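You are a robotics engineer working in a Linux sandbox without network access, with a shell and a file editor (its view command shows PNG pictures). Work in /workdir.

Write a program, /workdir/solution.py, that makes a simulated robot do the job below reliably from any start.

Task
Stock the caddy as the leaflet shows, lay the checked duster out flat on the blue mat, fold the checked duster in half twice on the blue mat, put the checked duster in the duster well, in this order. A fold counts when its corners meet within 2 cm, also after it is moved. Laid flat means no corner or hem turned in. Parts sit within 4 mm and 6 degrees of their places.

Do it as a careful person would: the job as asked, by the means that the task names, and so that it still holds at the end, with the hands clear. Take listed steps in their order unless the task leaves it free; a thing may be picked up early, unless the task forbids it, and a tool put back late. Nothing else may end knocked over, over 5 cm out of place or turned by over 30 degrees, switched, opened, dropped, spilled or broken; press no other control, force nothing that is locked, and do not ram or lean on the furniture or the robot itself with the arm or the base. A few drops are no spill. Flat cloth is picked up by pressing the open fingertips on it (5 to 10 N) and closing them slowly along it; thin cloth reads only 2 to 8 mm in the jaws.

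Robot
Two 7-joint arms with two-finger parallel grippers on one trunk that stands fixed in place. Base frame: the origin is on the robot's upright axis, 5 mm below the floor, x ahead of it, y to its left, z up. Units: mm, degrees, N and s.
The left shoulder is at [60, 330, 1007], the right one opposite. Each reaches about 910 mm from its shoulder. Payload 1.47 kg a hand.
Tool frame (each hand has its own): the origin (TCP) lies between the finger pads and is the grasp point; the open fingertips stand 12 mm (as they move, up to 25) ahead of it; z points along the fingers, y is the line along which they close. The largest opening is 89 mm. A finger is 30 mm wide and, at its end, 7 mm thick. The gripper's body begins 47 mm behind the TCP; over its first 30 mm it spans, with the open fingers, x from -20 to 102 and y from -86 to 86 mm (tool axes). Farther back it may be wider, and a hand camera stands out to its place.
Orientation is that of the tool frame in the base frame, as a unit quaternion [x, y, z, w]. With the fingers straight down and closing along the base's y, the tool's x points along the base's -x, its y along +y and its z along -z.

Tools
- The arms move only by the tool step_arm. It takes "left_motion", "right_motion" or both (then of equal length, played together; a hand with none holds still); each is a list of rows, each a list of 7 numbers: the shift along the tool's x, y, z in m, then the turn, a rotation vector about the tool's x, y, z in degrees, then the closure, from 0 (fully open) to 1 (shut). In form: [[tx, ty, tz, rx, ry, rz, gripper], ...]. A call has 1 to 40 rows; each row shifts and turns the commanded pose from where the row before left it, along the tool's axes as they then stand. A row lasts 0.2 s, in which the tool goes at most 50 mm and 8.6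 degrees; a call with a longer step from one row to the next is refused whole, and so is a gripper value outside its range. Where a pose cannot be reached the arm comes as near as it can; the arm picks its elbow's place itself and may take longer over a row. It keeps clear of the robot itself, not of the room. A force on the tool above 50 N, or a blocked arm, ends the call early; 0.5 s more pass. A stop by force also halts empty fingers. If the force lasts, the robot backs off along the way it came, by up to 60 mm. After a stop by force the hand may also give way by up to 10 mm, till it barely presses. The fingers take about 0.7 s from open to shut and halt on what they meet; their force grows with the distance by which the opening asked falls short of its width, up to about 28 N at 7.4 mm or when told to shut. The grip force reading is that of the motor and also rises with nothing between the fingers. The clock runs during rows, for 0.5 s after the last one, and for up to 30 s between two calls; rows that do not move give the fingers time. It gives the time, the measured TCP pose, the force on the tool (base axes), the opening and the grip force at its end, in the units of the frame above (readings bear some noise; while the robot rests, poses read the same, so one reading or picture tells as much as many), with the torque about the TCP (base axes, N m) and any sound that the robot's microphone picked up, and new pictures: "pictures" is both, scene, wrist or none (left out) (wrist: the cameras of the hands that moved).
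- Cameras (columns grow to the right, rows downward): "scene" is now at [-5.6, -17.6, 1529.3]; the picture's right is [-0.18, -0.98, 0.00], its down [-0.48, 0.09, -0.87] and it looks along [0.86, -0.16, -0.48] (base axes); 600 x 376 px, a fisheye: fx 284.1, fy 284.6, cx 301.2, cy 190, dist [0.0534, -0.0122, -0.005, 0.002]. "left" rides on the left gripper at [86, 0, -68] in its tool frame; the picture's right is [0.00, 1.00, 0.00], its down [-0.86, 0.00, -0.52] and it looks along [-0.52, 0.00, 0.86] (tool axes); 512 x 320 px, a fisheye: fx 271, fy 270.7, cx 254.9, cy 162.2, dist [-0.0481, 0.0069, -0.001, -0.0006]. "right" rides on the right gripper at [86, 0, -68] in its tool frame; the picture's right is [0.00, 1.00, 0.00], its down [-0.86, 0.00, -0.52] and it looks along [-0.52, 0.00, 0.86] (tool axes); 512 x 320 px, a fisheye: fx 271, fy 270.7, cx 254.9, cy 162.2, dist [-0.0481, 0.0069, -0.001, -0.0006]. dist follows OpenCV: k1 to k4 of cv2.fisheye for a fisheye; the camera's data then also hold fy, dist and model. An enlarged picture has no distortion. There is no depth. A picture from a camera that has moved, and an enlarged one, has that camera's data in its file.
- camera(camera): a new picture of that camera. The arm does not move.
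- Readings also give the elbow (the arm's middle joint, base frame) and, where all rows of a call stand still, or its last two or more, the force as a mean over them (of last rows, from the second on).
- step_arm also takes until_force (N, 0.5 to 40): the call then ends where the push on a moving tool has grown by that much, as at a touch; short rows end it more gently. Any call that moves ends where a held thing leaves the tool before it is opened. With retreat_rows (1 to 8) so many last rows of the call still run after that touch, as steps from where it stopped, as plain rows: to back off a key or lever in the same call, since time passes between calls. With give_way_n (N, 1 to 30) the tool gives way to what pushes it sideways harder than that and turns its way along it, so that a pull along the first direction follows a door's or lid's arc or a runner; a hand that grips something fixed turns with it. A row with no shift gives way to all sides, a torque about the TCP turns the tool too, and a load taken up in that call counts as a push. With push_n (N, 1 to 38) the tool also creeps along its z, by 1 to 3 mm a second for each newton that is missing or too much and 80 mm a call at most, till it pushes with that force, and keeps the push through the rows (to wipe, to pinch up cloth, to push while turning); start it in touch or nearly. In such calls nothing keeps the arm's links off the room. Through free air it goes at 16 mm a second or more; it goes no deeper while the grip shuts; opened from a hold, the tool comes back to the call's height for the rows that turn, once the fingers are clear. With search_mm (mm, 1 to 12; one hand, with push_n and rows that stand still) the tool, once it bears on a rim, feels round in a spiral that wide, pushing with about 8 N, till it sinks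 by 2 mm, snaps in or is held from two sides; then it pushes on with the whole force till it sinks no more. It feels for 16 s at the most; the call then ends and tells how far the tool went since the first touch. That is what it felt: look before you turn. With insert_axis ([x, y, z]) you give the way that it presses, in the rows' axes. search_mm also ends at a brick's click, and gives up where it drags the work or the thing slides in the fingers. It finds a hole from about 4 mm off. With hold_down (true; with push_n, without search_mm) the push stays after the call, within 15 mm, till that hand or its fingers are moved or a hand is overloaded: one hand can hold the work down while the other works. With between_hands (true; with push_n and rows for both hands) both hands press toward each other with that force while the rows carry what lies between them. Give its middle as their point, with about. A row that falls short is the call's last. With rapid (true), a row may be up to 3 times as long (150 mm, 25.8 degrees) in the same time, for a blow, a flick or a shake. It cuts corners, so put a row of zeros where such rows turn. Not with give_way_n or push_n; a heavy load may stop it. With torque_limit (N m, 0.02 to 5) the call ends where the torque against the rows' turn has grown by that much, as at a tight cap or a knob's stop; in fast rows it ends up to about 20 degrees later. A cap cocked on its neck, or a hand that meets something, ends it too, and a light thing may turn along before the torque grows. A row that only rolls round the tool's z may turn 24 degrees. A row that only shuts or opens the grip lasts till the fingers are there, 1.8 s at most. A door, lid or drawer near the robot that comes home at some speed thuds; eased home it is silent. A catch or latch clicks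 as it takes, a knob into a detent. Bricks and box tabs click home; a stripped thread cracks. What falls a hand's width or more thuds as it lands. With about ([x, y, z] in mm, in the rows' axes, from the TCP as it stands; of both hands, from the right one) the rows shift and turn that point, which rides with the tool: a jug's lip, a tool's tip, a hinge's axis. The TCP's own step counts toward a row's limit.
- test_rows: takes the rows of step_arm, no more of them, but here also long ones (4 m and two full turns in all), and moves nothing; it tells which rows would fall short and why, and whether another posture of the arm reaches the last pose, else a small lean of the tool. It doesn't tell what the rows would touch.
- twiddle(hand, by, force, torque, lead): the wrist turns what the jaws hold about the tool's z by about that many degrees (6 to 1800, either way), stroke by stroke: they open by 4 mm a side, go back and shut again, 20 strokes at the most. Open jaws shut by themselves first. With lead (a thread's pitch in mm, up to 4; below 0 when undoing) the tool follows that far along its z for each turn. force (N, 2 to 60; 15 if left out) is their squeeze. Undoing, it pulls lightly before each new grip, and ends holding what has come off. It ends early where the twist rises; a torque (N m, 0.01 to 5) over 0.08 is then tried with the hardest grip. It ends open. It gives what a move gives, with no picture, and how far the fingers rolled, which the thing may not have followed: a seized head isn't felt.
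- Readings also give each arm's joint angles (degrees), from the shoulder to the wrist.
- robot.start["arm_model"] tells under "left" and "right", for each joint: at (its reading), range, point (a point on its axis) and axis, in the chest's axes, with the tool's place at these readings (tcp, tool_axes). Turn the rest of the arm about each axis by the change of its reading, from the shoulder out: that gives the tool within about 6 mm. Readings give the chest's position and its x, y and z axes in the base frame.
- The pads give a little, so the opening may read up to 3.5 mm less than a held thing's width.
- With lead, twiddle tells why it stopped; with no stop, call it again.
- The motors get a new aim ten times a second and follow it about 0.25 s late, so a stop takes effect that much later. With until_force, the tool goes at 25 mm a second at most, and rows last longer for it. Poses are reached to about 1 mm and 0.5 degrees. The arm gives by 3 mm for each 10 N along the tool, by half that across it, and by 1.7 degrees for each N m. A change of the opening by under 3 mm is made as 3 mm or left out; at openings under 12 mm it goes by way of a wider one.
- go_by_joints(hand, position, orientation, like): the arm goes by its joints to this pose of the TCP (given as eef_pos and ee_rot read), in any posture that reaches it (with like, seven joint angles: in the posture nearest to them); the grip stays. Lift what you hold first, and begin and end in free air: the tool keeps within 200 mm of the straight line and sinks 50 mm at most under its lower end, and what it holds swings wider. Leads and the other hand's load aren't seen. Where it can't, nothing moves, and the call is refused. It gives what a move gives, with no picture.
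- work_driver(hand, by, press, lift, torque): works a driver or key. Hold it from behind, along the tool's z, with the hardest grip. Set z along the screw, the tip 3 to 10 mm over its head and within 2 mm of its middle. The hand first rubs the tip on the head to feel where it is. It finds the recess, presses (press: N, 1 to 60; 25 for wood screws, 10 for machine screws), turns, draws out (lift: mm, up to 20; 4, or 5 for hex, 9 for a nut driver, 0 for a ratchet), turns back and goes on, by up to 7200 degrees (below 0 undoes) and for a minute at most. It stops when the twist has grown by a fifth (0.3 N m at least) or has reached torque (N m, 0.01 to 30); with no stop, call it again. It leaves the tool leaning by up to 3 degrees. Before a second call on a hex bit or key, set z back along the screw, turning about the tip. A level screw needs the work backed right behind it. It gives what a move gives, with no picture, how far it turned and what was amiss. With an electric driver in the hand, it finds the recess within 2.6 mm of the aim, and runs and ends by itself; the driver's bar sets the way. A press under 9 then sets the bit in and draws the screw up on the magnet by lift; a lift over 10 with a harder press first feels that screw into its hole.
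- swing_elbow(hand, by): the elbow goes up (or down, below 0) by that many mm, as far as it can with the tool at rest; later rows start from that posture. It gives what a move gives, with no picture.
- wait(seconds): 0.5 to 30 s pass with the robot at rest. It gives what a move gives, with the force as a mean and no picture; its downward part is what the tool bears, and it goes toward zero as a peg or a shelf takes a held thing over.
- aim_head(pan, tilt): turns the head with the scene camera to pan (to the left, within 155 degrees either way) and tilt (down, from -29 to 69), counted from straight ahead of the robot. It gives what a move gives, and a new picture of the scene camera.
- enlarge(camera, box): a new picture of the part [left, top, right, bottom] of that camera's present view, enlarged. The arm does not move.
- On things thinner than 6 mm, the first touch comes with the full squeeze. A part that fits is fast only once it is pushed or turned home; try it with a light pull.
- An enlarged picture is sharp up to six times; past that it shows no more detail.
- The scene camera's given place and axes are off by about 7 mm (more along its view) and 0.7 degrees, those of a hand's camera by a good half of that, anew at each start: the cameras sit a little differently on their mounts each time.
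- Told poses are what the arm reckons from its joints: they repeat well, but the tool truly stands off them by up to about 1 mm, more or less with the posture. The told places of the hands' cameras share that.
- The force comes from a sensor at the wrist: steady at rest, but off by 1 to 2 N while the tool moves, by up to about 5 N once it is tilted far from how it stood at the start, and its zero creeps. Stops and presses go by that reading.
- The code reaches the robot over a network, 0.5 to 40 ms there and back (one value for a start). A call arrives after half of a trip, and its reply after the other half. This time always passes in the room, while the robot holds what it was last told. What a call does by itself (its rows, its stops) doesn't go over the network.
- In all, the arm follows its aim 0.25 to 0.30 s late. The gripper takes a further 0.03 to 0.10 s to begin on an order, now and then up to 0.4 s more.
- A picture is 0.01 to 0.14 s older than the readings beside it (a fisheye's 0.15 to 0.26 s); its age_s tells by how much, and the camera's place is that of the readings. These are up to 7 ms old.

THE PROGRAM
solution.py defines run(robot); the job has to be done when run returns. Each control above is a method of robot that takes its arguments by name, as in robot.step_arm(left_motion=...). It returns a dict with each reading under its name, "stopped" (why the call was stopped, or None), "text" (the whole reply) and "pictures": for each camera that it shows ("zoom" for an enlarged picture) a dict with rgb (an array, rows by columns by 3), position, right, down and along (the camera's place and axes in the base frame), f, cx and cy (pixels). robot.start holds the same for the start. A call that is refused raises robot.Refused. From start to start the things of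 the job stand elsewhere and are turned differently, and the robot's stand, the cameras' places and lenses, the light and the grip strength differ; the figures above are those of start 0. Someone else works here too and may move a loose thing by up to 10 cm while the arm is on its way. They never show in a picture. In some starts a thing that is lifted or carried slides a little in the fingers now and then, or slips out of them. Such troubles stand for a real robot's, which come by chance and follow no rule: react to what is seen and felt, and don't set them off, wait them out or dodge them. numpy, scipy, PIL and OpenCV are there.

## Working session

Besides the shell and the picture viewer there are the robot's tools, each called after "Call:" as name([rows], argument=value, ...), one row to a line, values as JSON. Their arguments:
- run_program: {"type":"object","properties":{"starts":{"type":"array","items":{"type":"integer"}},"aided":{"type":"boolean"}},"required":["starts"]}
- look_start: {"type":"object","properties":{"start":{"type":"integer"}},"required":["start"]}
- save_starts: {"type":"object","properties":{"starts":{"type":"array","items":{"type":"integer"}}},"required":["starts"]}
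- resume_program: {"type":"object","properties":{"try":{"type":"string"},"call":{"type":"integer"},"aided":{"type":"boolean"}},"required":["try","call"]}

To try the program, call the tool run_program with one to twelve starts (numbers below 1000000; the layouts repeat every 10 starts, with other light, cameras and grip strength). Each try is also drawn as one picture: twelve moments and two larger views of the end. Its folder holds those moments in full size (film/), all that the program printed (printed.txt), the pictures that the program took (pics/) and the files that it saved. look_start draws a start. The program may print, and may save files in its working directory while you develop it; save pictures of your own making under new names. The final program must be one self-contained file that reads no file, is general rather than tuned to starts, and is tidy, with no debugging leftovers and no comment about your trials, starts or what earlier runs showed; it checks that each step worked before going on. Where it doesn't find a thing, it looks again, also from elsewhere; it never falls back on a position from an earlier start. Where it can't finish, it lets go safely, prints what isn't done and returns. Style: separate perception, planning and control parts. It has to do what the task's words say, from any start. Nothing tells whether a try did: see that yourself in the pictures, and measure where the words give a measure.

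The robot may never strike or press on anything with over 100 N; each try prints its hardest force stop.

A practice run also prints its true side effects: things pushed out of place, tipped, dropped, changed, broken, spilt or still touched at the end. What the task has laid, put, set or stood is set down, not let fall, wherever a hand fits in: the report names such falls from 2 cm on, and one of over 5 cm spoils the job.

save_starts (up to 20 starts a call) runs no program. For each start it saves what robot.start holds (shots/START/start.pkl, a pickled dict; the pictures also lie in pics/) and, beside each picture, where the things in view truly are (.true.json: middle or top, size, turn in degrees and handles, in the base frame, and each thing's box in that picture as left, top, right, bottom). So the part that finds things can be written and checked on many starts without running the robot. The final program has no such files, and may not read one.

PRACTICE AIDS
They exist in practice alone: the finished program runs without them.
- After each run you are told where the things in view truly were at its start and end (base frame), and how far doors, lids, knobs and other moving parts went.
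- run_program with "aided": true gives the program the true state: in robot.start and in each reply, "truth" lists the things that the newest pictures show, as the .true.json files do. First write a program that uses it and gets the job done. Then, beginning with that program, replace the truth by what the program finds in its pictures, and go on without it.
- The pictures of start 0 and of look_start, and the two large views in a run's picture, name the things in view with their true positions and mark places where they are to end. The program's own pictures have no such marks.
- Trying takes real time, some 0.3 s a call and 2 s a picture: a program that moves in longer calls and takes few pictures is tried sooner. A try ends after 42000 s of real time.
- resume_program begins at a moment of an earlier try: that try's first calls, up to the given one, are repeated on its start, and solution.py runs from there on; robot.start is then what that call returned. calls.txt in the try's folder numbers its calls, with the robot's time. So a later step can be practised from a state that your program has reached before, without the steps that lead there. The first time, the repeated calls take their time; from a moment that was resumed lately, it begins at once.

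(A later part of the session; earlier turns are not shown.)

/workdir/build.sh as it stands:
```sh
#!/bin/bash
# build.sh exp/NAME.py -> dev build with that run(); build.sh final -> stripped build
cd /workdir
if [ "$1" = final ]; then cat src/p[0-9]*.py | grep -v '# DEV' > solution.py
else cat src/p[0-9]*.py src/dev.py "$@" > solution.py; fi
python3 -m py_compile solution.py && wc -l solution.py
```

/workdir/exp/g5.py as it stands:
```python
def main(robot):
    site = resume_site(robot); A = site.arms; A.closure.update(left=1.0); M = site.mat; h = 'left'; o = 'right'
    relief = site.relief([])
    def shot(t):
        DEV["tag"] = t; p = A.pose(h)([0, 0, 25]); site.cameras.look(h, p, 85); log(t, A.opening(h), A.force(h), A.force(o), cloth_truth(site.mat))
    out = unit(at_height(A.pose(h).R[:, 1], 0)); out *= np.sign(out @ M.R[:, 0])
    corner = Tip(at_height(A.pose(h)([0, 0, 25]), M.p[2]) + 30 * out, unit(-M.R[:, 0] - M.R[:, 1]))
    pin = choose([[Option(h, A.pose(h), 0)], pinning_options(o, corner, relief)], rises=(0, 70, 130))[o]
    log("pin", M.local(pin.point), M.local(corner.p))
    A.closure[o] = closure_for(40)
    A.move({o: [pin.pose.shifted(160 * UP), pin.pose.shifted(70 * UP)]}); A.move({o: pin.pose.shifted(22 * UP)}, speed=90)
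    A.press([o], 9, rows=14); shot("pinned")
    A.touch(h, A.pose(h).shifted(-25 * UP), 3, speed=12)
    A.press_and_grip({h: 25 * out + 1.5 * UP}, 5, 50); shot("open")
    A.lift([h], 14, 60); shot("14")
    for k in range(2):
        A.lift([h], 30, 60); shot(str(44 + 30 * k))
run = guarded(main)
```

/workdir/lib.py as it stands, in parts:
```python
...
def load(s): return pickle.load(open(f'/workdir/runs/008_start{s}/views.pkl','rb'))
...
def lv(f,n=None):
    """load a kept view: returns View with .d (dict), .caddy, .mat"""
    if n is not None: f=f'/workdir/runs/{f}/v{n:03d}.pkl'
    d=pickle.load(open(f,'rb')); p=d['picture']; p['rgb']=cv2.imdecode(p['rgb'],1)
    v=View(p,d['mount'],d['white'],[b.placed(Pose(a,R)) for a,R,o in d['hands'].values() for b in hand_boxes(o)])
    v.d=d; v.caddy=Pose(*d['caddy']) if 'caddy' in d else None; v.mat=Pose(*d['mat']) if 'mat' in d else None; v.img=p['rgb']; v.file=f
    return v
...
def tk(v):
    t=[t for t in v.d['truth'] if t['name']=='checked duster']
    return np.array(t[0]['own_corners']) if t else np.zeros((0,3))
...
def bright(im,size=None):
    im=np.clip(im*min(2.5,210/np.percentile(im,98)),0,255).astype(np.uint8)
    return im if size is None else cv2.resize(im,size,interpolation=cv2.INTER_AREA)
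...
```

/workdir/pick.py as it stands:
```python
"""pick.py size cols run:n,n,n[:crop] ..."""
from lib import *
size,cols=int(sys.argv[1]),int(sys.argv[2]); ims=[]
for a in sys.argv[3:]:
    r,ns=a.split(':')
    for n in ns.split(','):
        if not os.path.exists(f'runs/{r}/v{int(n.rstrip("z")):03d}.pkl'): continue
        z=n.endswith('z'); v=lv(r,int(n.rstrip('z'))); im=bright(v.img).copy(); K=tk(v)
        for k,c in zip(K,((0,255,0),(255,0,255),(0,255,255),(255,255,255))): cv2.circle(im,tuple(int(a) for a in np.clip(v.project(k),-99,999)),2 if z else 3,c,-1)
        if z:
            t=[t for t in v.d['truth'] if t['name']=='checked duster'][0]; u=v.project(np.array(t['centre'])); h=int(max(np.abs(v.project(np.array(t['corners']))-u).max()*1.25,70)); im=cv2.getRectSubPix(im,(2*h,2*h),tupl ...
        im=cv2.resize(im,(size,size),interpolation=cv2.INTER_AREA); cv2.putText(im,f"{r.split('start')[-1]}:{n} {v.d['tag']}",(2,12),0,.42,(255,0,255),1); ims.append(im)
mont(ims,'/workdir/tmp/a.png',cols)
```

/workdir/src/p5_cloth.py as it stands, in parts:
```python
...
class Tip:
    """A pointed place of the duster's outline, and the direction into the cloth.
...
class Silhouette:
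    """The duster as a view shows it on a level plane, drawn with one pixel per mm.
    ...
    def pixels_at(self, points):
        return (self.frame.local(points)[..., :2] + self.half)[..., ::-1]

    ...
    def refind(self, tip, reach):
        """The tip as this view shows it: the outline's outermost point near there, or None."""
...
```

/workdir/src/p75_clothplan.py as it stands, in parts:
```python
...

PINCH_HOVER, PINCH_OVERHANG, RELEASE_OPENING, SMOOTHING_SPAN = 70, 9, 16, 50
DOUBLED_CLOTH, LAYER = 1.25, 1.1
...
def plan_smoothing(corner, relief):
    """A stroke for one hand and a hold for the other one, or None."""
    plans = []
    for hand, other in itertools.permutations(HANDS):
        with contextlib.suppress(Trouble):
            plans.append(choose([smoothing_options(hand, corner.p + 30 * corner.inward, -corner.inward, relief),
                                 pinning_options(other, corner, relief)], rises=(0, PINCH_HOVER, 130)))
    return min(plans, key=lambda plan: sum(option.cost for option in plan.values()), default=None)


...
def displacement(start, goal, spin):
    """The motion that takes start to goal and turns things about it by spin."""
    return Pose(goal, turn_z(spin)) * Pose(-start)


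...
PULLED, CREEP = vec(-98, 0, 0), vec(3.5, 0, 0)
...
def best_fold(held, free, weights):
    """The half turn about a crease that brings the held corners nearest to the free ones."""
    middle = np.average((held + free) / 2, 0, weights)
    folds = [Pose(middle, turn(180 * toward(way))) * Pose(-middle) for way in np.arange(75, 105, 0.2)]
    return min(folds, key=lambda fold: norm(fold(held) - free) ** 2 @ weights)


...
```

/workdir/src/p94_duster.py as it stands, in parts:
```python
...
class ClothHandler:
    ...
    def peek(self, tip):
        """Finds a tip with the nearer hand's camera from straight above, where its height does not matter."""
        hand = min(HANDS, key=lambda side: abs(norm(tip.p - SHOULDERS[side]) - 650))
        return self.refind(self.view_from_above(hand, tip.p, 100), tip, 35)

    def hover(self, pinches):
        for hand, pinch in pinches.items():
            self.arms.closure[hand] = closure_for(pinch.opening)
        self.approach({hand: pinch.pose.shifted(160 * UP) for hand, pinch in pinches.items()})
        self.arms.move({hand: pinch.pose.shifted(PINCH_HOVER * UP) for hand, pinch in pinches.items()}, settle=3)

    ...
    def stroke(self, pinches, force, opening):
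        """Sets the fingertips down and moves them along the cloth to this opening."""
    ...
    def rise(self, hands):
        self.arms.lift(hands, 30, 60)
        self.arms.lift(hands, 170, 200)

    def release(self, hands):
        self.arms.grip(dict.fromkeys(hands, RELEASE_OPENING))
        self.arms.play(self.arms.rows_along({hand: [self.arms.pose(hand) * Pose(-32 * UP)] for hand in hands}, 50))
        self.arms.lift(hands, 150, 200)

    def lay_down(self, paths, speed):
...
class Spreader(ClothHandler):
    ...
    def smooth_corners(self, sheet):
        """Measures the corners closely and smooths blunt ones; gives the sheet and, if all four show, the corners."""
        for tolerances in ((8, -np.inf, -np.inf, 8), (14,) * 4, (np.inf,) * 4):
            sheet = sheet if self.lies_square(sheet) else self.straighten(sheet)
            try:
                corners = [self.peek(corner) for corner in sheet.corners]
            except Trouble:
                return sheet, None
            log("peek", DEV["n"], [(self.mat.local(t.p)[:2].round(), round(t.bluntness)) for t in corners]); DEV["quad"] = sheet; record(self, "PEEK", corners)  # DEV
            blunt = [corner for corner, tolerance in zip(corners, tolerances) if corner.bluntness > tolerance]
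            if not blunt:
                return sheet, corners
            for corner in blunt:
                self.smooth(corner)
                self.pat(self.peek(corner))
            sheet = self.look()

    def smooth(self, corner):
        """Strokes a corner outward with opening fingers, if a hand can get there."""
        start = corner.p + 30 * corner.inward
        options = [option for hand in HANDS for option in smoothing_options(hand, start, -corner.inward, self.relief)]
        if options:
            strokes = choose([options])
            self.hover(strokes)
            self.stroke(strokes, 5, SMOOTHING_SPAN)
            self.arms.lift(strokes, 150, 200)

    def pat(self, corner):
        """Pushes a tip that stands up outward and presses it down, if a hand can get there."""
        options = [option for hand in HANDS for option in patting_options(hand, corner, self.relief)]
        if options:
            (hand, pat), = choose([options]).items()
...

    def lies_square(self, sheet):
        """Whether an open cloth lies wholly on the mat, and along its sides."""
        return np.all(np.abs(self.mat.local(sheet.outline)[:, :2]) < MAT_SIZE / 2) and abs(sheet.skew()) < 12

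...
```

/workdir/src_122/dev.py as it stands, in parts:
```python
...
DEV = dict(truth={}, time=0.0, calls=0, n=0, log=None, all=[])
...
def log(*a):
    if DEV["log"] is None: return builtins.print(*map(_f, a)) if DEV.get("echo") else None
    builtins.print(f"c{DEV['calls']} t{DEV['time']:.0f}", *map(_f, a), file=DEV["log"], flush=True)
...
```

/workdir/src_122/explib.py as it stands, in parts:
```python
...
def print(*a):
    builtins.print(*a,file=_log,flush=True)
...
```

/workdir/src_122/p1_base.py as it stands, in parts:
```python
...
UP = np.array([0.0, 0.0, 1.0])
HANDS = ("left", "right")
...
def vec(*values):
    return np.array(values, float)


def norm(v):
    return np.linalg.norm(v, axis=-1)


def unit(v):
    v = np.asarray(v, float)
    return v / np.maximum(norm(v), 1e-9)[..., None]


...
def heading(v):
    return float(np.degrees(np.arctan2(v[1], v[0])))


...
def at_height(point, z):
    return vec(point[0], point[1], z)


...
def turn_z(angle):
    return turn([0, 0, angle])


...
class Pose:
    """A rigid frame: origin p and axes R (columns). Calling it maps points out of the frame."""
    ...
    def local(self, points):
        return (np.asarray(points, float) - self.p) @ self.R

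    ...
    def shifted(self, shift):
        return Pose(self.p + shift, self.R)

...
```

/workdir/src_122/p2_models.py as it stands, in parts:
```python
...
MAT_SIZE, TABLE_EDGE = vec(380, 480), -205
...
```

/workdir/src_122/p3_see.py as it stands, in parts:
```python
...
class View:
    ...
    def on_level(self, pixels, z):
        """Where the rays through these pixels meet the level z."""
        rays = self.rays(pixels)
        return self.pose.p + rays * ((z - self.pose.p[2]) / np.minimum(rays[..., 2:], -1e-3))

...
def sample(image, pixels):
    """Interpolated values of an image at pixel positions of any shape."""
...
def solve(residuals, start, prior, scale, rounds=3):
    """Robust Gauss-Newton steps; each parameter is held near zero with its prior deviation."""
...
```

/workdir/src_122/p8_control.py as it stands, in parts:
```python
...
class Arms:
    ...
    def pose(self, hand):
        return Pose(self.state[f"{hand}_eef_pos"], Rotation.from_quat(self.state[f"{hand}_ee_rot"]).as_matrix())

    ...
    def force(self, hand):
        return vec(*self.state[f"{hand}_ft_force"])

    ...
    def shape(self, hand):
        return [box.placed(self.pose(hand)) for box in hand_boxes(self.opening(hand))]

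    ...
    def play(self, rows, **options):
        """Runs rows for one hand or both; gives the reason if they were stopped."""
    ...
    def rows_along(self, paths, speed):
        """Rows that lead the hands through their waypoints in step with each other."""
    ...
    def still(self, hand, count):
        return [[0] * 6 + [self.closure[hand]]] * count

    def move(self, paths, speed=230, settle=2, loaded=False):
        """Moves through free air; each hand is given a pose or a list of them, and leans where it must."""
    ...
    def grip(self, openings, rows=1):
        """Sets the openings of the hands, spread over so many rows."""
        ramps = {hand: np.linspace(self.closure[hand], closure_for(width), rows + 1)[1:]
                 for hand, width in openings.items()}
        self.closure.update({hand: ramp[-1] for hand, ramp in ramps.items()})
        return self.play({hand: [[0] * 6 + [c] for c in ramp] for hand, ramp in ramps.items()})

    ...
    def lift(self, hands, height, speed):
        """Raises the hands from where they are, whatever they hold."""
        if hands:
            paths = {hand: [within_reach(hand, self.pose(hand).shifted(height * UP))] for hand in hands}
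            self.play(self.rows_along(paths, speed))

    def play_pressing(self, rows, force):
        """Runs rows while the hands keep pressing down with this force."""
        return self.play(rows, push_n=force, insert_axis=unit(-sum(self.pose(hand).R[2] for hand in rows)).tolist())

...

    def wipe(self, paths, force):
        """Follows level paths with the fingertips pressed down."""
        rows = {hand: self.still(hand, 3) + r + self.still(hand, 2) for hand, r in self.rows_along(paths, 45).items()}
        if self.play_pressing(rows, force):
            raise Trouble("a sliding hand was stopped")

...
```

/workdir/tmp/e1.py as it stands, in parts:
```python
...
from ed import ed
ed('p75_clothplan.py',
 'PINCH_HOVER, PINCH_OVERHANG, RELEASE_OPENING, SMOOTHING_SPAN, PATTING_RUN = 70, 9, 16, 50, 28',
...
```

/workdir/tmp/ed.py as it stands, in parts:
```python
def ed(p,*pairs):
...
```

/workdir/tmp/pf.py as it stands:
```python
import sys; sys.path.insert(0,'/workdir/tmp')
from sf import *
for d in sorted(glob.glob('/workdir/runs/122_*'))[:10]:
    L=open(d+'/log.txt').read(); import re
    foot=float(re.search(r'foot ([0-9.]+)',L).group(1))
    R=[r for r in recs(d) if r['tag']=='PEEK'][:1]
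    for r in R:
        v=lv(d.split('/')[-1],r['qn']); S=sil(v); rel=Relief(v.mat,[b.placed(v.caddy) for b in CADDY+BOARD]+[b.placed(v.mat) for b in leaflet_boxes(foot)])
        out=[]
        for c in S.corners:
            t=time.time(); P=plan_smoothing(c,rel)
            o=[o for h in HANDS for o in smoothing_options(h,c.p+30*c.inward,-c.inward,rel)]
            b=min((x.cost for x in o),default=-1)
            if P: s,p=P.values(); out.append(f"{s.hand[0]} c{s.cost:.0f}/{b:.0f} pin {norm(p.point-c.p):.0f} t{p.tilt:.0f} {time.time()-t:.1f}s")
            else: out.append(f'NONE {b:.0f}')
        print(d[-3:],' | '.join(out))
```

View /workdir/tmp/a.png

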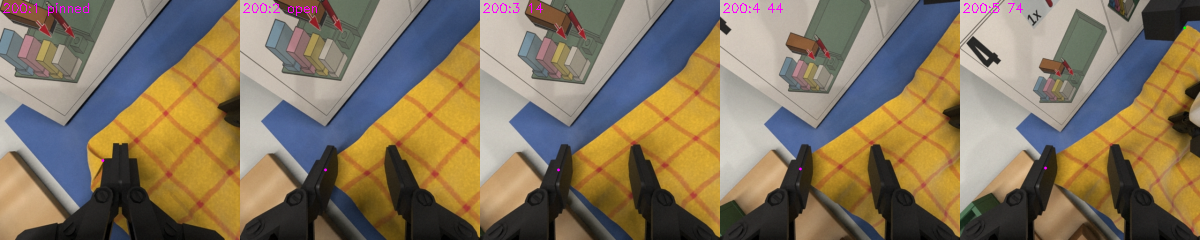

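```bash
cd /workdir && sed -i 's/A.press(\[o\], 9, rows=14)/A.play({o: A.still(o, 14)}, push_n=9, hold_down=True, insert_axis=unit(-A.pose(o).R[2]).tolist())/; s/for k in range(2)/for k in range(3)/' exp/g5.py && ./build.sh tmp/site.py exp/g5.py
```

```text
2904 solution.py
```

Call:
resume_program(try="122_start200", call=375, aided=true)

```text
start 200: the program ran to its end; ended at 820 s after 18 calls; force stops 0; side effects: chalk cloth is still touched; picture: runs/129_start200/film.png
truly, at the start (base frame, mm): chalk carton middle [568.0, 447.0, 799.0], turned -89.0 degrees; chalk carton middle [570.0, 359.0, 799.0], turned -89.0 degrees; chalk carton middle [572.0, 271.0, 799.0], turned -89.0 degrees; chalk carton middle [574.0, 183.0, 799.0], turned -89.0 degrees; board rubber middle [586.0, -2.0, 774.0], turned 9.0 degrees; chalk holder middle [730.0, 17.0, 808.0], turned -89.0 degrees; checked duster middle [722.0, -270.0, 763.0], its own corners [[716.0, -217.0, 746.0], [643.0, -245.0, 762.0], [757.0, -409.0, 746.0], [777.0, -230.0, 748.0]], 25% lying open; blue mat top [723.0, -257.0, 745.0], turned -89.0 degrees; duster well top [747.0, 172.0, 761.0], turned -89.0 degrees; caddy kit board middle [697.0, 242.0, 763.0], turned -89.0 degrees; blackboard caddy middle [745.0, 243.0, 774.0], turned -89.0 degrees
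truly, at the end (base frame, mm): chalk carton middle [663.0, 385.0, 804.0], turned -89.0 degrees; chalk carton middle [715.0, 386.0, 804.0], turned -89.0 degrees; chalk holder middle [676.0, 308.0, 815.0], turned -59.0 degrees; checked duster middle [686.0, -175.0, 749.0], its own corners [[828.0, -313.0, 748.0], [827.0, -71.0, 765.0], [566.0, -21.0, 746.0], [540.0, -303.0, 746.0]], 89% lying open; blue mat top [723.0, -257.0, 745.0], turned -89.0 degrees; duster well top [747.0, 172.0, 761.0], turned -89.0 degrees; blackboard set leaflet middle [975.0, -256.0, 878.0], turned -83.0 degrees; school t-shirt middle [987.0, 193.0, 781.0], its own corners (two of the hem, then the upper outer ends) [[907.0, 196.0, 747.0], [982.0, 216.0, 747.0], [1006.0, 95.0, 746.0], [925.0, 265.0, 748.0]], the middle of its top edge [1081.0, 142.0, 747.0], 17% lying open; blackboard caddy middle [745.0, 243.0, 774.0], turned -89.0 degrees; caddy kit board middle [697.0, 242.0, 763.0], turned -89.0 degrees
```

```bash
cd /workdir && cut -c1-200 runs/129_start200/log.txt; python3 pick.py 220 6 129_start200:1,2,3,4,5,6
```

```text
c3 t800 site 22_start200
c3 t800 pin [26.1 50.2  0. ] [ 96.1 195.2   0. ]
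c7 t808 pinned 0.00 [0.6 0.1 0.3] [-1.3 -0.5  8.3] [[98,-68,7],[82,190,8],[-176,225,1],[-188,-54,1]] open 0.93 top 10
c10 t815 open 50.80 [-0.7 -0.8  4.9] [-1.4 -0.5  9.3] [[100,-66,7],[104,220,14],[-174,227,1],[-188,-54,1]] open 0.95 top 14
c12 t816 14 50.00 [-0.1 -0.9  0.1] [-0.9 -0.3  8.9] [[104,-60,5],[108,226,23],[-161,235,1],[-186,-46,1]] open 0.92 top 23
c14 t817 44 50.00 [-0.4 -1.7 -0.4] [-0.3  0.1  9. ] [[105,-58,5],[107,224,53],[-157,239,1],[-185,-43,1]] open 0.91 top 53
c16 t819 74 50.00 [ 0.6  0.1 -0.3] [0.6 0.7 8.5] [[104,-58,3],[108,184,20],[-152,240,1],[-184,-42,1]] open 0.89 top 24
c18 t820 104 50.00 [0.6 0.5 0.1] [0.3 0.5 8.9] [[104,-58,3],[108,184,20],[-152,240,1],[-184,-42,1]] open 0.89 top 24
```

View /workdir/tmp/a.png

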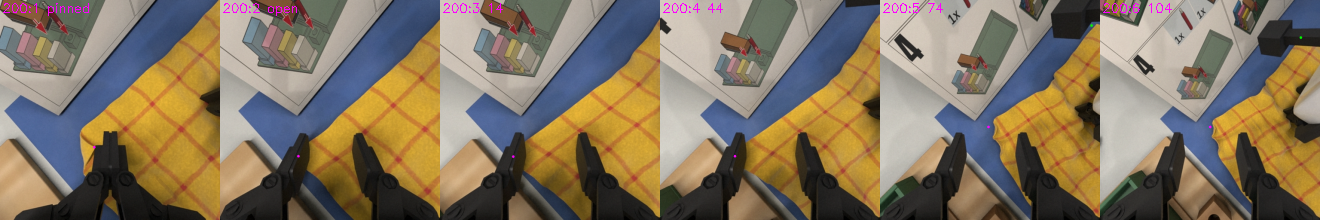

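```bash
cd /workdir && cat > tmp/e2.py <<'E'
import sys; sys.path.insert(0,'/workdir/tmp')
from ed import ed
ed('p8_control.py',
 ('    def play_pressing(self, rows, force):','    def wipe('),
 '''    def play_pressing(self, rows, force, **options):
        """Runs rows while the hands keep pressing down with this force."""
        down = unit(-sum(self.pose(hand).R[2] for hand in rows))
        return self.play(rows, push_n=force, insert_axis=down.tolist(), **options)

    def press(self, hands, force, rows=9, **options):
        """Lets the hands sink the last few mm until they press with this force."""
        self.play_pressing({hand: self.still(hand, rows) for hand in hands}, force, **options)

''')
ed('p94_duster.py',
 '''                self.smooth(corner)
                self.pat(self.peek(corner))
''','''                self.smooth(corner)
''',
 ('    def smooth(self, corner):','    def lies_square('),
 '''    def smooth(self, corner):
        """Strokes a corner outward. Its tip may cling to the finger, so the other hand holds the cloth down after."""
        plan = plan_smoothing(corner, self.relief)
        if plan:
            (hand, stroke), (other, pin) = plan.items()
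            self.hover(plan)
            self.stroke({hand: stroke}, 5, SMOOTHING_SPAN)
            self.arms.move({other: pin.pose.shifted(20 * UP)}, speed=90)
            self.arms.press([other], 9, rows=14, hold_down=True)
            self.arms.lift([hand], SMOOTHING_LIFT, 80)
            log("lifted", self.arms.force(hand), self.arms.force(other))  # DEV
            self.rise([other])

''',
 '''        self.arms.play(self.arms.rows_along({hand: [self.arms.pose(hand) * Pose(-32 * UP)] for hand in hands}, 50))
''','''        self.arms.play(self.arms.rows_along({hand: [self.arms.pose(hand) * Pose(-32 * UP)] for hand in hands}, 50))
        self.arms.grip(dict.fromkeys(hands, 3 * RELEASE_OPENING))
''')
ed('p75_clothplan.py','PINCH_HOVER, PINCH_OVERHANG, RELEASE_OPENING, SMOOTHING_SPAN = 70, 9, 16, 50','PINCH_HOVER, PINCH_OVERHANG, RELEASE_OPENING, SMOOTHING_SPAN, SMOOTHING_LIFT = 70, 9, 16, 50, 200',
 'rises=(0, PINCH_HOVER, 130)','rises=(-PINCH_HOVER, 0, 100, SMOOTHING_LIFT)')
E
python3 tmp/e2.py; python3 tmp/pf.py
```

```text
200 r c5/5 pin 231 t0 0.2s | r c30/30 pin 311 t0 0.1s | NONE -1 | l c9/2 pin 161 t0 0.3s
201 r c5/5 pin 231 t0 0.2s | r c59/59 pin 311 t0 0.1s | l c48/48 pin 161 t0 0.1s | l c8/1 pin 161 t0 0.3s
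202 r c3/3 pin 231 t0 0.2s | r c35/35 pin 311 t0 0.1s | l c46/46 pin 161 t0 0.1s | l c9/2 pin 161 t0 0.3s
203 r c5/5 pin 231 t0 0.2s | r c24/24 pin 311 t0 0.1s | l c46/46 pin 161 t0 0.1s | l c8/1 pin 161 t0 0.3s
205 r c6/5 pin 161 t0 0.3s | r c28/28 pin 263 t0 0.1s | l c22/22 pin 205 t0 0.1s | l c16/9 pin 161 t0 0.3s
206 r c4/4 pin 231 t16 0.1s | r c35/35 pin 311 t16 0.1s | NONE 48 | l c9/2 pin 161 t0 0.2s
207 r c6/6 pin 161 t0 0.3s | r c38/38 pin 263 t0 0.1s | l c30/30 pin 205 t0 0.1s | l c8/1 pin 161 t0 0.3s
208 r c5/5 pin 231 t4 0.2s | r c25/25 pin 311 t4 0.1s | l c52/44 pin 161 t0 0.1s | l c24/18 pin 205 t0 0.2s
209 r c5/5 pin 161 t0 0.3s | r c34/34 pin 263 t0 0.1s | l c26/26 pin 205 t0 0.1s | l c8/1 pin 161 t0 0.3s
```

```bash
cd /workdir && cat > tmp/b4.py <<'E'
import sys; sys.path.insert(0,'/workdir/tmp')
from b3 import *
G=lambda k:np.array([r[k] for r in rows])
err,eh,ep,res=G('err'),G('eh'),G('ep'),G('res')
m=G('place')+G('rel')-eh; cr=G('creep')+G('relf')
for ax in (0,1):
  print('axis',ax,'mech',m[:,:,ax].mean(0),m[:,:,ax].std(0),'creep',cr[:,:,ax].std(0))
  for name,w in (('common',[.5,.5]),('diff',[.5,-.5])):
    y=err[:,:,ax]@w; X=np.c_[eh[:,:,ax]@w,ep[:,:,ax]@w,res[:,:,ax]@w,np.ones(len(y))]
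    c=np.linalg.lstsq(X,y,rcond=None)[0]; print('  ',name,'sd',y.std().round(1),'parts',X.std(0),'coef',c,'rest',(y-X@c).std().round(1))
    # observables at FLAT: quad minus seen
    q=np.array([(r['fl']['quad']-r['fl']['seen'])[[3,0,2,1]] for r in rows]); b=np.array([r['bl'][[3,0,2,1]] for r in rows])*([1,1,1,1] if ax==0 else [1,-1,1,-1])
    X=np.c_[q[:,:2,ax]@w,q[:,2:,ax]@w,b[:,:2]@w,b[:,2:]@w,res[:,:,ax]@w,np.ones(len(y))]
    c=np.linalg.lstsq(X,y,rcond=None)[0]; print('      obs',X.std(0),'coef',c,'rest',(y-X@c).std().round(1))
E
python3 tmp/b4.py 104,109,120,122
```

```text
axis 0 mech [-0.95  1.95] [7.34 7.58] creep [2.38 2.  ]
   common sd 3.8 parts [2.41 2.67 0.51 0.  ] coef [-0.61 -0.87  0.94  1.67] rest 2.5
      obs [3.34 2.94 2.82 3.15 0.51 0.  ] coef [-0.1  -0.01  0.47 -0.4   1.95 -5.23] rest 3.1
   diff sd 4.4 parts [3.46 2.32 2.71 0.  ] coef [-0.59 -0.99  0.79 -0.16] rest 2.7
      obs [3.   4.24 2.9  3.73 2.71 0.  ] coef [ 0.23  0.09 -0.03  0.35  0.19 -0.37] rest 3.8
axis 1 mech [0.38 0.75] [3.58 3.44] creep [1.72 1.95]
   common sd 4.7 parts [2.2  2.34 2.73 0.  ] coef [ 1.06 -0.93  0.47  0.63] rest 2.9
      obs [2.59 3.74 2.9  3.73 2.73 0.  ] coef [ 0.35 -0.42  0.12 -0.26  1.19  0.92] rest 4.0
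   diff sd 4.8 parts [2.33 2.49 3.55 0.  ] coef [ 1.06 -0.78  0.94 -1.61] rest 2.4
      obs [2.26 3.56 2.82 3.15 3.55 0.  ] coef [ 0.16  0.25 -0.34 -0.32  0.73 -0.96] rest 3.9
```

```bash
cd /workdir && cat > tmp/ds.py <<'E'
import sys; sys.path.insert(0,'/workdir')
from lib import *
from multiprocessing import Pool
def job(fn):
    d=pickle.load(open(fn,'rb'))
    if d.get('tag')!='peek' or d['name']=='scene': return
    v=lv(fn); K=tk(v)
    if len(K)!=4: return
    D=norm(K[:,None]-K)+np.eye(4)*999
    if D.min()<225: return
    c=v.on_level(vec(*v.img.shape[1::-1])/2,v.mat.p[2]); k=norm((K-c)[:,:2]).argmin()
    if norm((K[k]-c)[:2])>45: return
    L=v.mat.local(K); s=np.sign(L.mean(0)-L[k]); 
    S0=Silhouette(v,v.mat*Pose([TABLE_EDGE+35,-4,0]),(90,MAT_SIZE[1]/2+10),least_light=0.5,near=c) if L[k,0]<TABLE_EDGE+30 else Silhouette(v,v.mat*Pose([-6,-4,0]),MAT_SIZE/2+[7,10],near=c)
    inward=unit(at_height(K.mean(0)-K[k],0))
    t=S0.refind(Tip(at_height(K[k],v.mat.p[2]),inward),35)
    if t is None: return
    F=Pose(t.p,turn_z(heading(inward)))
    g=np.stack(np.meshgrid(np.arange(-20,90),np.arange(-80,81),indexing='ij'),-1); P=F(np.insert(g,2,0,axis=-1).astype(float))
    mask=sample(S0.mask.astype(np.float32),S0.pixels_at(P)); chk=sample(S0.checks,S0.pixels_at(P))
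    rgb=v.plan(v.rgb,(F*Pose([15,0,2])),(35,35),0.5)
    return dict(fn=fn,node=F.local(K[k]),tip=(t.bluntness,t.lopsidedness),mask=mask.astype(np.float16),chk=chk.astype(np.float16),rgb=bright(rgb),L=L[k],s=s,cam=F.local(v.pose.p),K=K,k=k)
if __name__=='__main__':
    fs=sorted(sum((glob.glob(f'/workdir/runs/{a}_*/v*.pkl') for a in ('097','104','109','120','122')),[]))
    R=[r for r in Pool(2).map(job,fs,20) if r]; pickle.dump(R,open('/workdir/tmp/ds.pkl','wb')); print(len(R))
E
time OMP_NUM_THREADS=1 python3 tmp/ds.py
```

```text
2008
real	1m5.514s
user	1m3.671s
sys	0m11.165s
```

```bash
cd /workdir && cat > tmp/ds2.py <<'E'
import sys; sys.path.insert(0,'/workdir')
from lib import *
R=pickle.load(open('/workdir/tmp/ds.pkl','rb'))
R=[r for r in R if r['tip'][0]<20 and norm(r['node'][:2])<25]
Y=np.array([r['node'] for r in R]); B=np.array([r['tip'] for r in R]); run=np.array([hash(r['fn'].split('/')[-2])%5 for r in R])
near=np.array([r['L'][0]<TABLE_EDGE+5 for r in R]); far=np.array([r['s'][0]<0 for r in R])
cur=np.c_[-np.clip(B[:,0]/5,0,2.5),0.7*B[:,1]]; E=Y[:,:2]-cur
if __name__=='__main__':
  for n,s in (('jut',near),('far',far),('nearflat',~near&~far)): print(n,s.sum(),'raw',Y[s].mean(0),Y[s].std(0),'cur',E[s].mean(0),E[s].std(0))
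  idx=np.random.default_rng(1).permutation(np.flatnonzero((near|far)&(norm(E)>7)))[:24]
  ims=[]
  for i in idx:
    im=R[i]['rgb'].copy(); px=lambda p:(int(round((p[1]+35)*2)),int(round((p[0]+20)*2)))
    cv2.circle(im,px(Y[i]),3,(0,255,0),-1); cv2.circle(im,px(cur[i]),2,(255,0,255),-1); cv2.putText(im,f"{'J' if near[i] else 'F'} z{Y[i,2]:.0f} b{B[i,0]:.0f}",(2,135),0,.45,(0,0,0),1); ims.append(im[:140,:140])
  cv2.imwrite('/workdir/tmp/a.png',np.vstack([np.hstack(ims[k:k+8]) for k in range(0,24,8)])[...,::-1])
E
python3 tmp/ds2.py
```

```text
jut 134 raw [ 1.55  0.54 -4.44] [4.03 2.14 5.23] cur [2.45 0.61] [3.98 2.61]
far 957 raw [-2.73  0.06  9.66] [3.88 3.6  5.67] cur [-1.11 -0.26] [3.76 2.99]
nearflat 839 raw [-0.48  0.43  4.13] [4.11 1.94 4.59] cur [0.79 0.5 ] [3.94 2.71]
```

View /workdir/tmp/a.png

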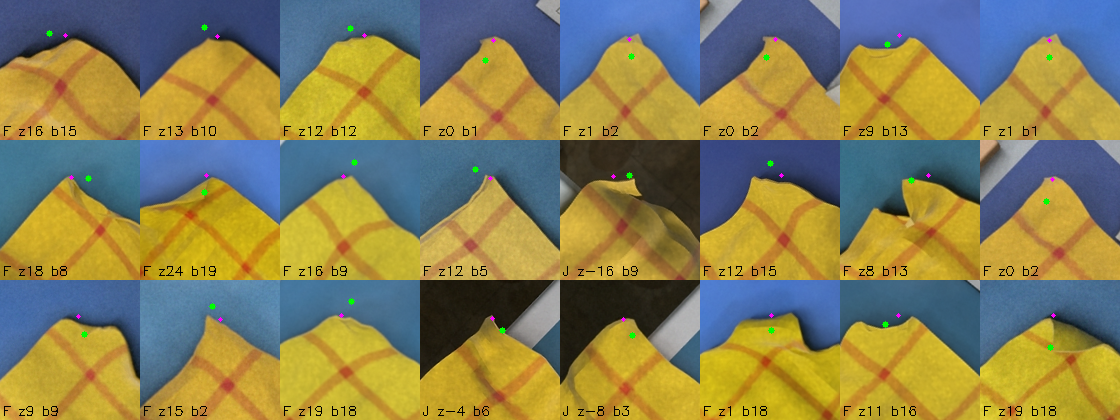

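```bash
cd /workdir && cat > tmp/ds3.py <<'E'
import sys; sys.path.insert(0,'/workdir/tmp')
from ds2 import *
M=np.array([r['mask'] for r in R],np.float32); C=np.array([r['chk'] for r in R],np.float32); a=np.arange(-80,81)
W=M.sum(2)+1e-6; cen=(M@a)/W; dep=np.arange(-20,90); ex=W/2-dep
bands=[(1,4),(4,8),(8,13),(13,20),(20,30),(30,45),(45,65)]
Fw=np.array([ex[:,20+p:20+q].mean(1) for p,q in bands]).T; Fc=np.array([cen[:,20+p:20+q].mean(1) for p,q in bands]).T
# first crossing
g=np.stack(np.meshgrid(np.arange(-14,15),np.arange(-14,15),indexing='ij'),-1)
T=np.maximum(np.exp(-((g@[1,1])/1.414/4.5)**2),np.exp(-((g@[1,-1])/1.414/4.5)**2)).astype(np.float32); T-=T.mean()
X0=[]
for c in C:
    s=cv2.filter2D(c,-1,T)[20+12:20+50,80-22:80+23]; i=np.unravel_index(s.argmax(),s.shape); X0.append((i[0]+12,i[1]-22))
X0=np.array(X0,float)
def cv(X,y,s,lam=10,kern=None):
    X,y,f=X[s],y[s],run[s]; p=np.zeros(len(y))
    for k in range(5):
        tr=f!=k; mu=X[tr].mean(0); ym=y[tr].mean(); A=X-mu
        if kern: A=A/A.std(0); Km=np.exp(-((A[:,None]-A[tr])**2).mean(-1)/kern); p[~tr]=Km[~tr]@np.linalg.solve(Km[tr]+0.3*np.eye(tr.sum()),y[tr]-ym)+ym
        else: c=np.linalg.solve(A[tr].T@A[tr]+lam*np.eye(A.shape[1]),A[tr].T@(y[tr]-ym)); p[~tr]=A[~tr]@c+ym
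    return (round((y-p).std(),2),)+(() if kern else (c.round(2),round(ym-mu@c,1)))
if __name__=='__main__':
 for n,s in (('jut',near),('far',far),('nearflat',~near&~far),('all',far|~far)):
  print(n,'cur',E[s].std(0))
  print('  aside: lin',*cv(Fc,Y[:,1],s),'| +cross',*cv(np.c_[Fc,X0[:,1]],Y[:,1],s),'| cross',*cv(X0[:,1:],Y[:,1],s),'| kern',*cv(np.c_[Fc,Fw,X0],Y[:,1],s,kern=2))
  print('  along: lin',*cv(Fw,Y[:,0],s),'| +cross',*cv(np.c_[Fw,X0[:,0]],Y[:,0],s),'| kern',*cv(np.c_[np.abs(Fc),Fw,X0[:,0]],Y[:,0],s,kern=2))
  print('  z: lin',*cv(np.c_[Fw,X0[:,0]],Y[:,2],s),'| kern',*cv(np.c_[np.abs(Fc),Fw,X0[:,0]],Y[:,2],s,kern=2))
E
python3 tmp/ds3.py
```

```text
jut cur [3.98 2.61]
  aside: lin 2.04 [-0.19 -0.11  0.1  -0.11 -0.1   0.45  0.06] 0.6 | +cross 2.04 [-0.19 -0.14  0.09 -0.1  -0.1   0.45  0.05  0.04] 0.5 | cross 2.12 [0.13] 0.4 | kern 1.91
  along: lin 4.1 [ 0.64 -0.11  0.09  0.02 -0.49  0.47 -0.32] 1.0 | +cross 4.15 [ 0.6  -0.08  0.11  0.04 -0.45  0.42 -0.25  0.1 ] -3.0 | kern 4.12
  z: lin 5.33 [-0.43  0.2  -0.57 -0.02  0.23 -0.06  0.55  0.18] -10.9 | kern 5.32
far cur [3.76 2.99]
  aside: lin 2.67 [-0.68  0.52  0.44 -0.5   0.36 -0.33  0.42] -0.3 | +cross 2.66 [-0.68  0.5   0.44 -0.48  0.34 -0.32  0.39  0.05] -0.3 | cross 3.31 [0.19] 0.1 | kern 1.94
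  along: lin 3.71 [-0.23 -0.28  0.54 -0.4  -0.33  0.6  -0.23] -0.6 | +cross 3.66 [-0.17 -0.3   0.52 -0.35 -0.31  0.59 -0.2   0.12] -5.2 | kern 3.43
  z: lin 4.26 [-0.06  0.13  0.06  0.08  0.2  -0.17  0.46 -0.05] 4.9 | kern 4.23
nearflat cur [3.94 2.71]
  aside: lin 1.83 [-0.54  0.37 -0.26  0.15 -0.24  0.19  0.15] 0.5 | +cross 1.84 [-0.55  0.38 -0.26  0.14 -0.27  0.21  0.13  0.05] 0.4 | cross 1.94 [0.07] 0.4 | kern 1.67
  along: lin 4.2 [ 0.33 -0.92  1.04 -0.6   0.57 -0.17 -0.43] 1.5 | +cross 4.18 [ 0.36 -0.92  1.   -0.55  0.57 -0.08 -0.46  0.12] -3.3 | kern 3.85
  z: lin 3.84 [-0.13  0.77 -0.69  0.36 -0.4   0.46  0.19 -0.04] 1.9 | kern 3.75
all cur [4.02 2.87]
  aside: lin 2.37 [-0.67  0.51  0.14 -0.21  0.06 -0.06  0.31] 0.1 | +cross 2.36 [-0.67  0.5   0.15 -0.21  0.03 -0.03  0.28  0.06] 0.1 | cross 2.73 [0.16] 0.2 | kern 1.79
  along: lin 3.99 [-0.09 -0.52  0.73 -0.42 -0.07  0.22 -0.21] 0.9 | +cross 3.94 [-0.02 -0.53  0.7  -0.36 -0.05  0.26 -0.22  0.16] -5.4 | kern 3.66
  z: lin 5.1 [-0.11  0.52 -0.32  0.19  0.1   0.21  0.15 -0.1 ] 4.0 | kern 5.08
```

```bash
cd /workdir && cat > tmp/ds4.py <<'E'
import sys; sys.path.insert(0,'/workdir/tmp')
from ds3 import *
flip=np.array([np.sign(np.cross(r['K'][1]-r['K'][0],r['K'][3]-r['K'][0])[2]) for r in R]); kk=np.array([r['k'] for r in R])
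im=np.full((330,1200,3),255,np.uint8)
for j,s in enumerate((near,far,~near&~far)):
    for b,y in zip(B[s,0],Y[s]): z=np.clip((y[2]+(10 if j==0 else 0))/18,0,1); cv2.circle(im,(int(400*j+100+b*13),int(165-y[0]*11)),2,(int(255*(1-z)),0,int(255*z)),-1)
    cv2.line(im,(400*j+100,0),(400*j+100,330),(0,0,0)); cv2.line(im,(400*j+230,160),(400*j+230,170),(0,0,0))
cv2.line(im,(0,165),(1200,165),(0,0,0)); cv2.imwrite('/workdir/tmp/a.png',im)
for fl in (1,-1):
  for k in range(4): s=(flip==fl)&(kk==k)&~near; print(fl,k,s.sum(),Y[s].mean(0),Y[s].std(0),B[s].mean(0))
lay=np.array([int(r['fn'].split('/')[-2][-1]) for r in R])
for l in range(10): s=(lay==l)&~near; print('layout',l,s.sum(),Y[s].mean(0),Y[s].std(0),B[s].mean(0))
E
python3 tmp/ds4.py
```

```text
1 0 250 [-1.59  0.27  4.92] [2.97 2.04 4.7 ] [6.09 0.33]
1 1 249 [-2.61 -0.26 10.62] [4.54 4.71 5.43] [10.85  0.24]
1 2 248 [-2.31  0.48  6.31] [3.07 1.84 5.13] [ 6.9 -0.5]
1 3 248 [-2.55  0.01  9.57] [4.02 3.34 5.81] [10.08  0.52]
-1 0 213 [-3.08 -0.16  9.08] [3.95 2.49 6.62] [8.66 0.54]
-1 1 186 [2.49 1.15 3.34] [5.29 2.74 4.41] [5.74 0.48]
-1 2 189 [-1.4  -0.29  4.63] [3.15 1.62 4.89] [ 6.53 -0.2 ]
-1 3 213 [-1.44  0.83  6.92] [3.51 2.93 5.47] [7.84 0.18]
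layout 0 117 [-0.74  0.06  5.83] [5.31 2.49 5.31] [7.7  1.23]
layout 1 159 [-2.9   0.59  6.18] [2.84 2.67 4.41] [7.94 0.43]
layout 2 267 [-1.75 -0.1   7.49] [4.2  3.57 5.73] [ 8.58 -0.32]
layout 3 247 [-1.45  0.17  7.6 ] [4.07 2.69 6.11] [ 8.02 -0.09]
layout 4 316 [-1.34 -0.19  8.28] [4.55 3.19 6.66] [8.49 0.11]
layout 5 94 [-2.63  1.33  7.74] [3.34 3.05 5.81] [8.53 0.81]
layout 6 146 [-1.32  0.49  6.21] [3.46 2.58 6.  ] [ 7.19 -0.14]
layout 7 148 [-1.29  0.88  6.43] [4.24 2.49 5.15] [6.81 0.06]
layout 8 157 [-2.18  0.16  5.97] [3.99 2.2  5.81] [7.04 0.26]
layout 9 145 [-1.72  0.12  7.14] [4.1  3.23 5.76] [8.04 0.76]
```

View /workdir/tmp/a.png

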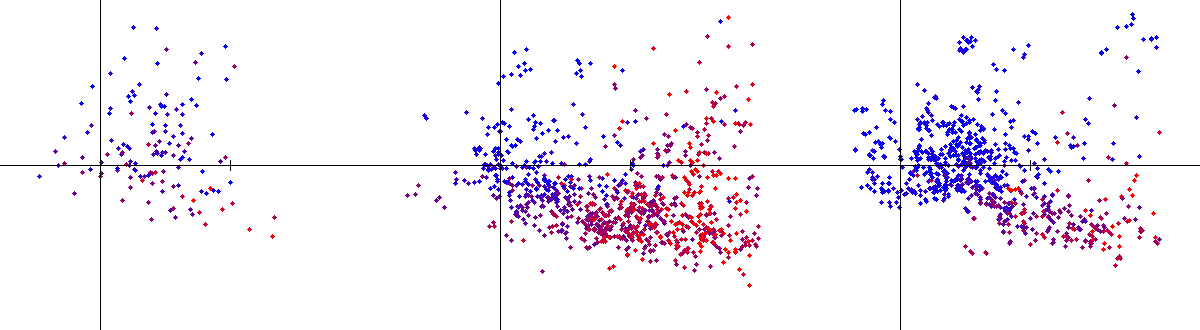

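```bash
cd /workdir && cat > tmp/ds5.py <<'E'
import sys; sys.path.insert(0,'/workdir/tmp')
from b3 import rows,f
from ds3 import *
ix={r['fn']:i for i,r in enumerate(R)}
T=[]
for r in rows:
    n=r['F']['n0']; I=[ix.get(f"{r['d']}/v{n+1+k:03d}.pkl") for k in (3,0,2,1)]
    if None in I: continue
    T.append((r,I))
print(len(T),len(rows))
IN=unit(np.array([[1,-1,0],[1,1,0],[-1,-1,0],[-1,1,0.]])); AS=np.cross(UP,IN)
def sim(est,free_y=0,free_x=0):
    out=[]
    for r,I in T:
        F=r['F']; K=F['K0'][r['H']+r['Fr']]; e=est[I]-Y[I,:2]; P=K*[1,1,0]+e[:,:1]*IN+e[:,1:]*AS
        held,free=P[:2],P[2:]; pulled=F['pulled']+free-F['free']
        spin=heading(pulled[0]-pulled[1])-heading(free[0]-free[1]); m=displacement(free.mean(0),pulled.mean(0)+CREEP,spin)*best_fold(held,free,(1,1))
        res=pulled+CREEP-m(held); pl=m(np.array([F['grips'][h] for h in HANDS]))+free_y*res.mean(0)*[0,1,0]+free_x*res*[1,0,0]
        out.append(r['err']+pl-np.array([F['places'][h] for h in HANDS]))
    out=np.array(out)[:,:,:2]; m=out.mean(0); d=norm(out-m).max(1)
    return f"mean {m.round(1).tolist()} sd {out.std(0).round(1).tolist()} avgmax {d.mean():.1f} >13: {(d>13).sum()} >16: {(d>16).sum()}"
as2=0.65*((Fc[:,1]+Fc[:,2])/2-Fc[:,0])+0.1*Fc[:,5]; as3=Fc@[-0.67,0.51,0.14,-0.21,0.06,-0.06,0.31]
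al2=np.where(far,-np.clip(B[:,0]*.6,0,5),-np.clip((B[:,0]-5)*.9,0,6)); al3=-np.clip(B[:,0]*.5,0,7)
ests=dict(cur=cur,zero=0*cur,true=Y[:,:2],as2=np.c_[cur[:,0],as2],as3=np.c_[cur[:,0],as3],faronly=np.c_[cur[:,0],cur[:,1]*far],al2=np.c_[al2,cur[:,1]*far],al3=np.c_[al3,as3],lines=np.c_[-B[:,0],Fc[:,5]],half=np.c_[-B[:,0]/2,Fc[:,5]/2],cross=X0-[30,0],halfcross=(X0-[30,0])*.4)
for n,e in ests.items(): print(n.ljust(9),sim(e),'| nonrigid',sim(e,1,1)[-55:])
E
python3 tmp/ds5.py 104,109,120,122
```

```text
48 49
cur       mean [[0.2, 0.6], [0.9, 2.1]] sd [[5.5, 6.2], [5.1, 6.9]] avgmax 9.9 >13: 13 >16: 4 | nonrigid ] sd [[4.8, 6.1], [5.2, 6.6]] avgmax 9.6 >13: 10 >16: 3
zero      mean [[-0.1, 0.8], [1.0, 2.4]] sd [[5.2, 6.8], [5.0, 7.4]] avgmax 10.0 >13: 13 >16: 6 | nonrigid ] sd [[5.1, 6.7], [4.9, 7.0]] avgmax 9.9 >13: 10 >16: 6
true      mean [[4.8, 0.1], [4.9, 1.7]] sd [[4.6, 6.2], [4.9, 6.6]] avgmax 9.1 >13: 9 >16: 4 | nonrigid ]] sd [[4.3, 5.8], [4.0, 5.9]] avgmax 8.1 >13: 3 >16: 2
as2       mean [[0.4, 0.6], [1.2, 2.2]] sd [[5.2, 6.3], [4.8, 6.8]] avgmax 9.6 >13: 12 >16: 6 | nonrigid ] sd [[4.5, 6.3], [4.8, 6.6]] avgmax 9.4 >13: 10 >16: 4
as3       mean [[0.4, 0.5], [1.0, 2.0]] sd [[5.1, 6.4], [4.9, 6.8]] avgmax 9.6 >13: 12 >16: 5 | nonrigid ] sd [[4.4, 6.4], [4.9, 6.6]] avgmax 9.4 >13: 12 >16: 4
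faronly   mean [[0.1, 0.5], [0.8, 2.1]] sd [[5.2, 6.4], [5.0, 6.9]] avgmax 9.7 >13: 12 >16: 5 | nonrigid ] sd [[4.6, 6.4], [4.9, 6.6]] avgmax 9.4 >13: 11 >16: 3
al2       mean [[1.6, 0.5], [2.3, 2.1]] sd [[5.1, 6.4], [4.9, 6.9]] avgmax 9.6 >13: 12 >16: 5 | nonrigid ] sd [[4.7, 6.3], [4.9, 6.6]] avgmax 9.3 >13: 10 >16: 4
al3       mean [[1.0, 0.5], [1.6, 2.1]] sd [[5.0, 6.4], [4.7, 6.8]] avgmax 9.5 >13: 11 >16: 5 | nonrigid ] sd [[4.4, 6.3], [4.8, 6.7]] avgmax 9.2 >13: 10 >16: 4
lines     mean [[1.5, 0.3], [1.8, 1.8]] sd [[5.5, 6.0], [6.1, 7.0]] avgmax 10.0 >13: 12 >16: 6 | nonrigid  sd [[5.5, 5.9], [6.7, 7.0]] avgmax 10.2 >13: 11 >16: 7
half      mean [[0.8, 0.4], [1.3, 2.0]] sd [[4.9, 6.3], [5.0, 7.0]] avgmax 9.5 >13: 12 >16: 5 | nonrigid ] sd [[4.4, 6.1], [5.1, 6.8]] avgmax 9.2 >13: 10 >16: 4
cross     mean [[3.2, -0.3], [2.5, 1.3]] sd [[7.8, 5.8], [8.1, 6.8]] avgmax 11.7 >13: 15 >16: 8 | nonrigid  sd [[7.6, 5.5], [8.1, 6.9]] avgmax 11.7 >13: 16 >16: 7
halfcross mean [[1.2, 0.3], [1.6, 1.9]] sd [[5.4, 6.3], [5.5, 7.1]] avgmax 9.9 >13: 12 >16: 6 | nonrigid ] sd [[5.0, 6.1], [5.2, 6.8]] avgmax 9.5 >13: 11 >16: 4
```

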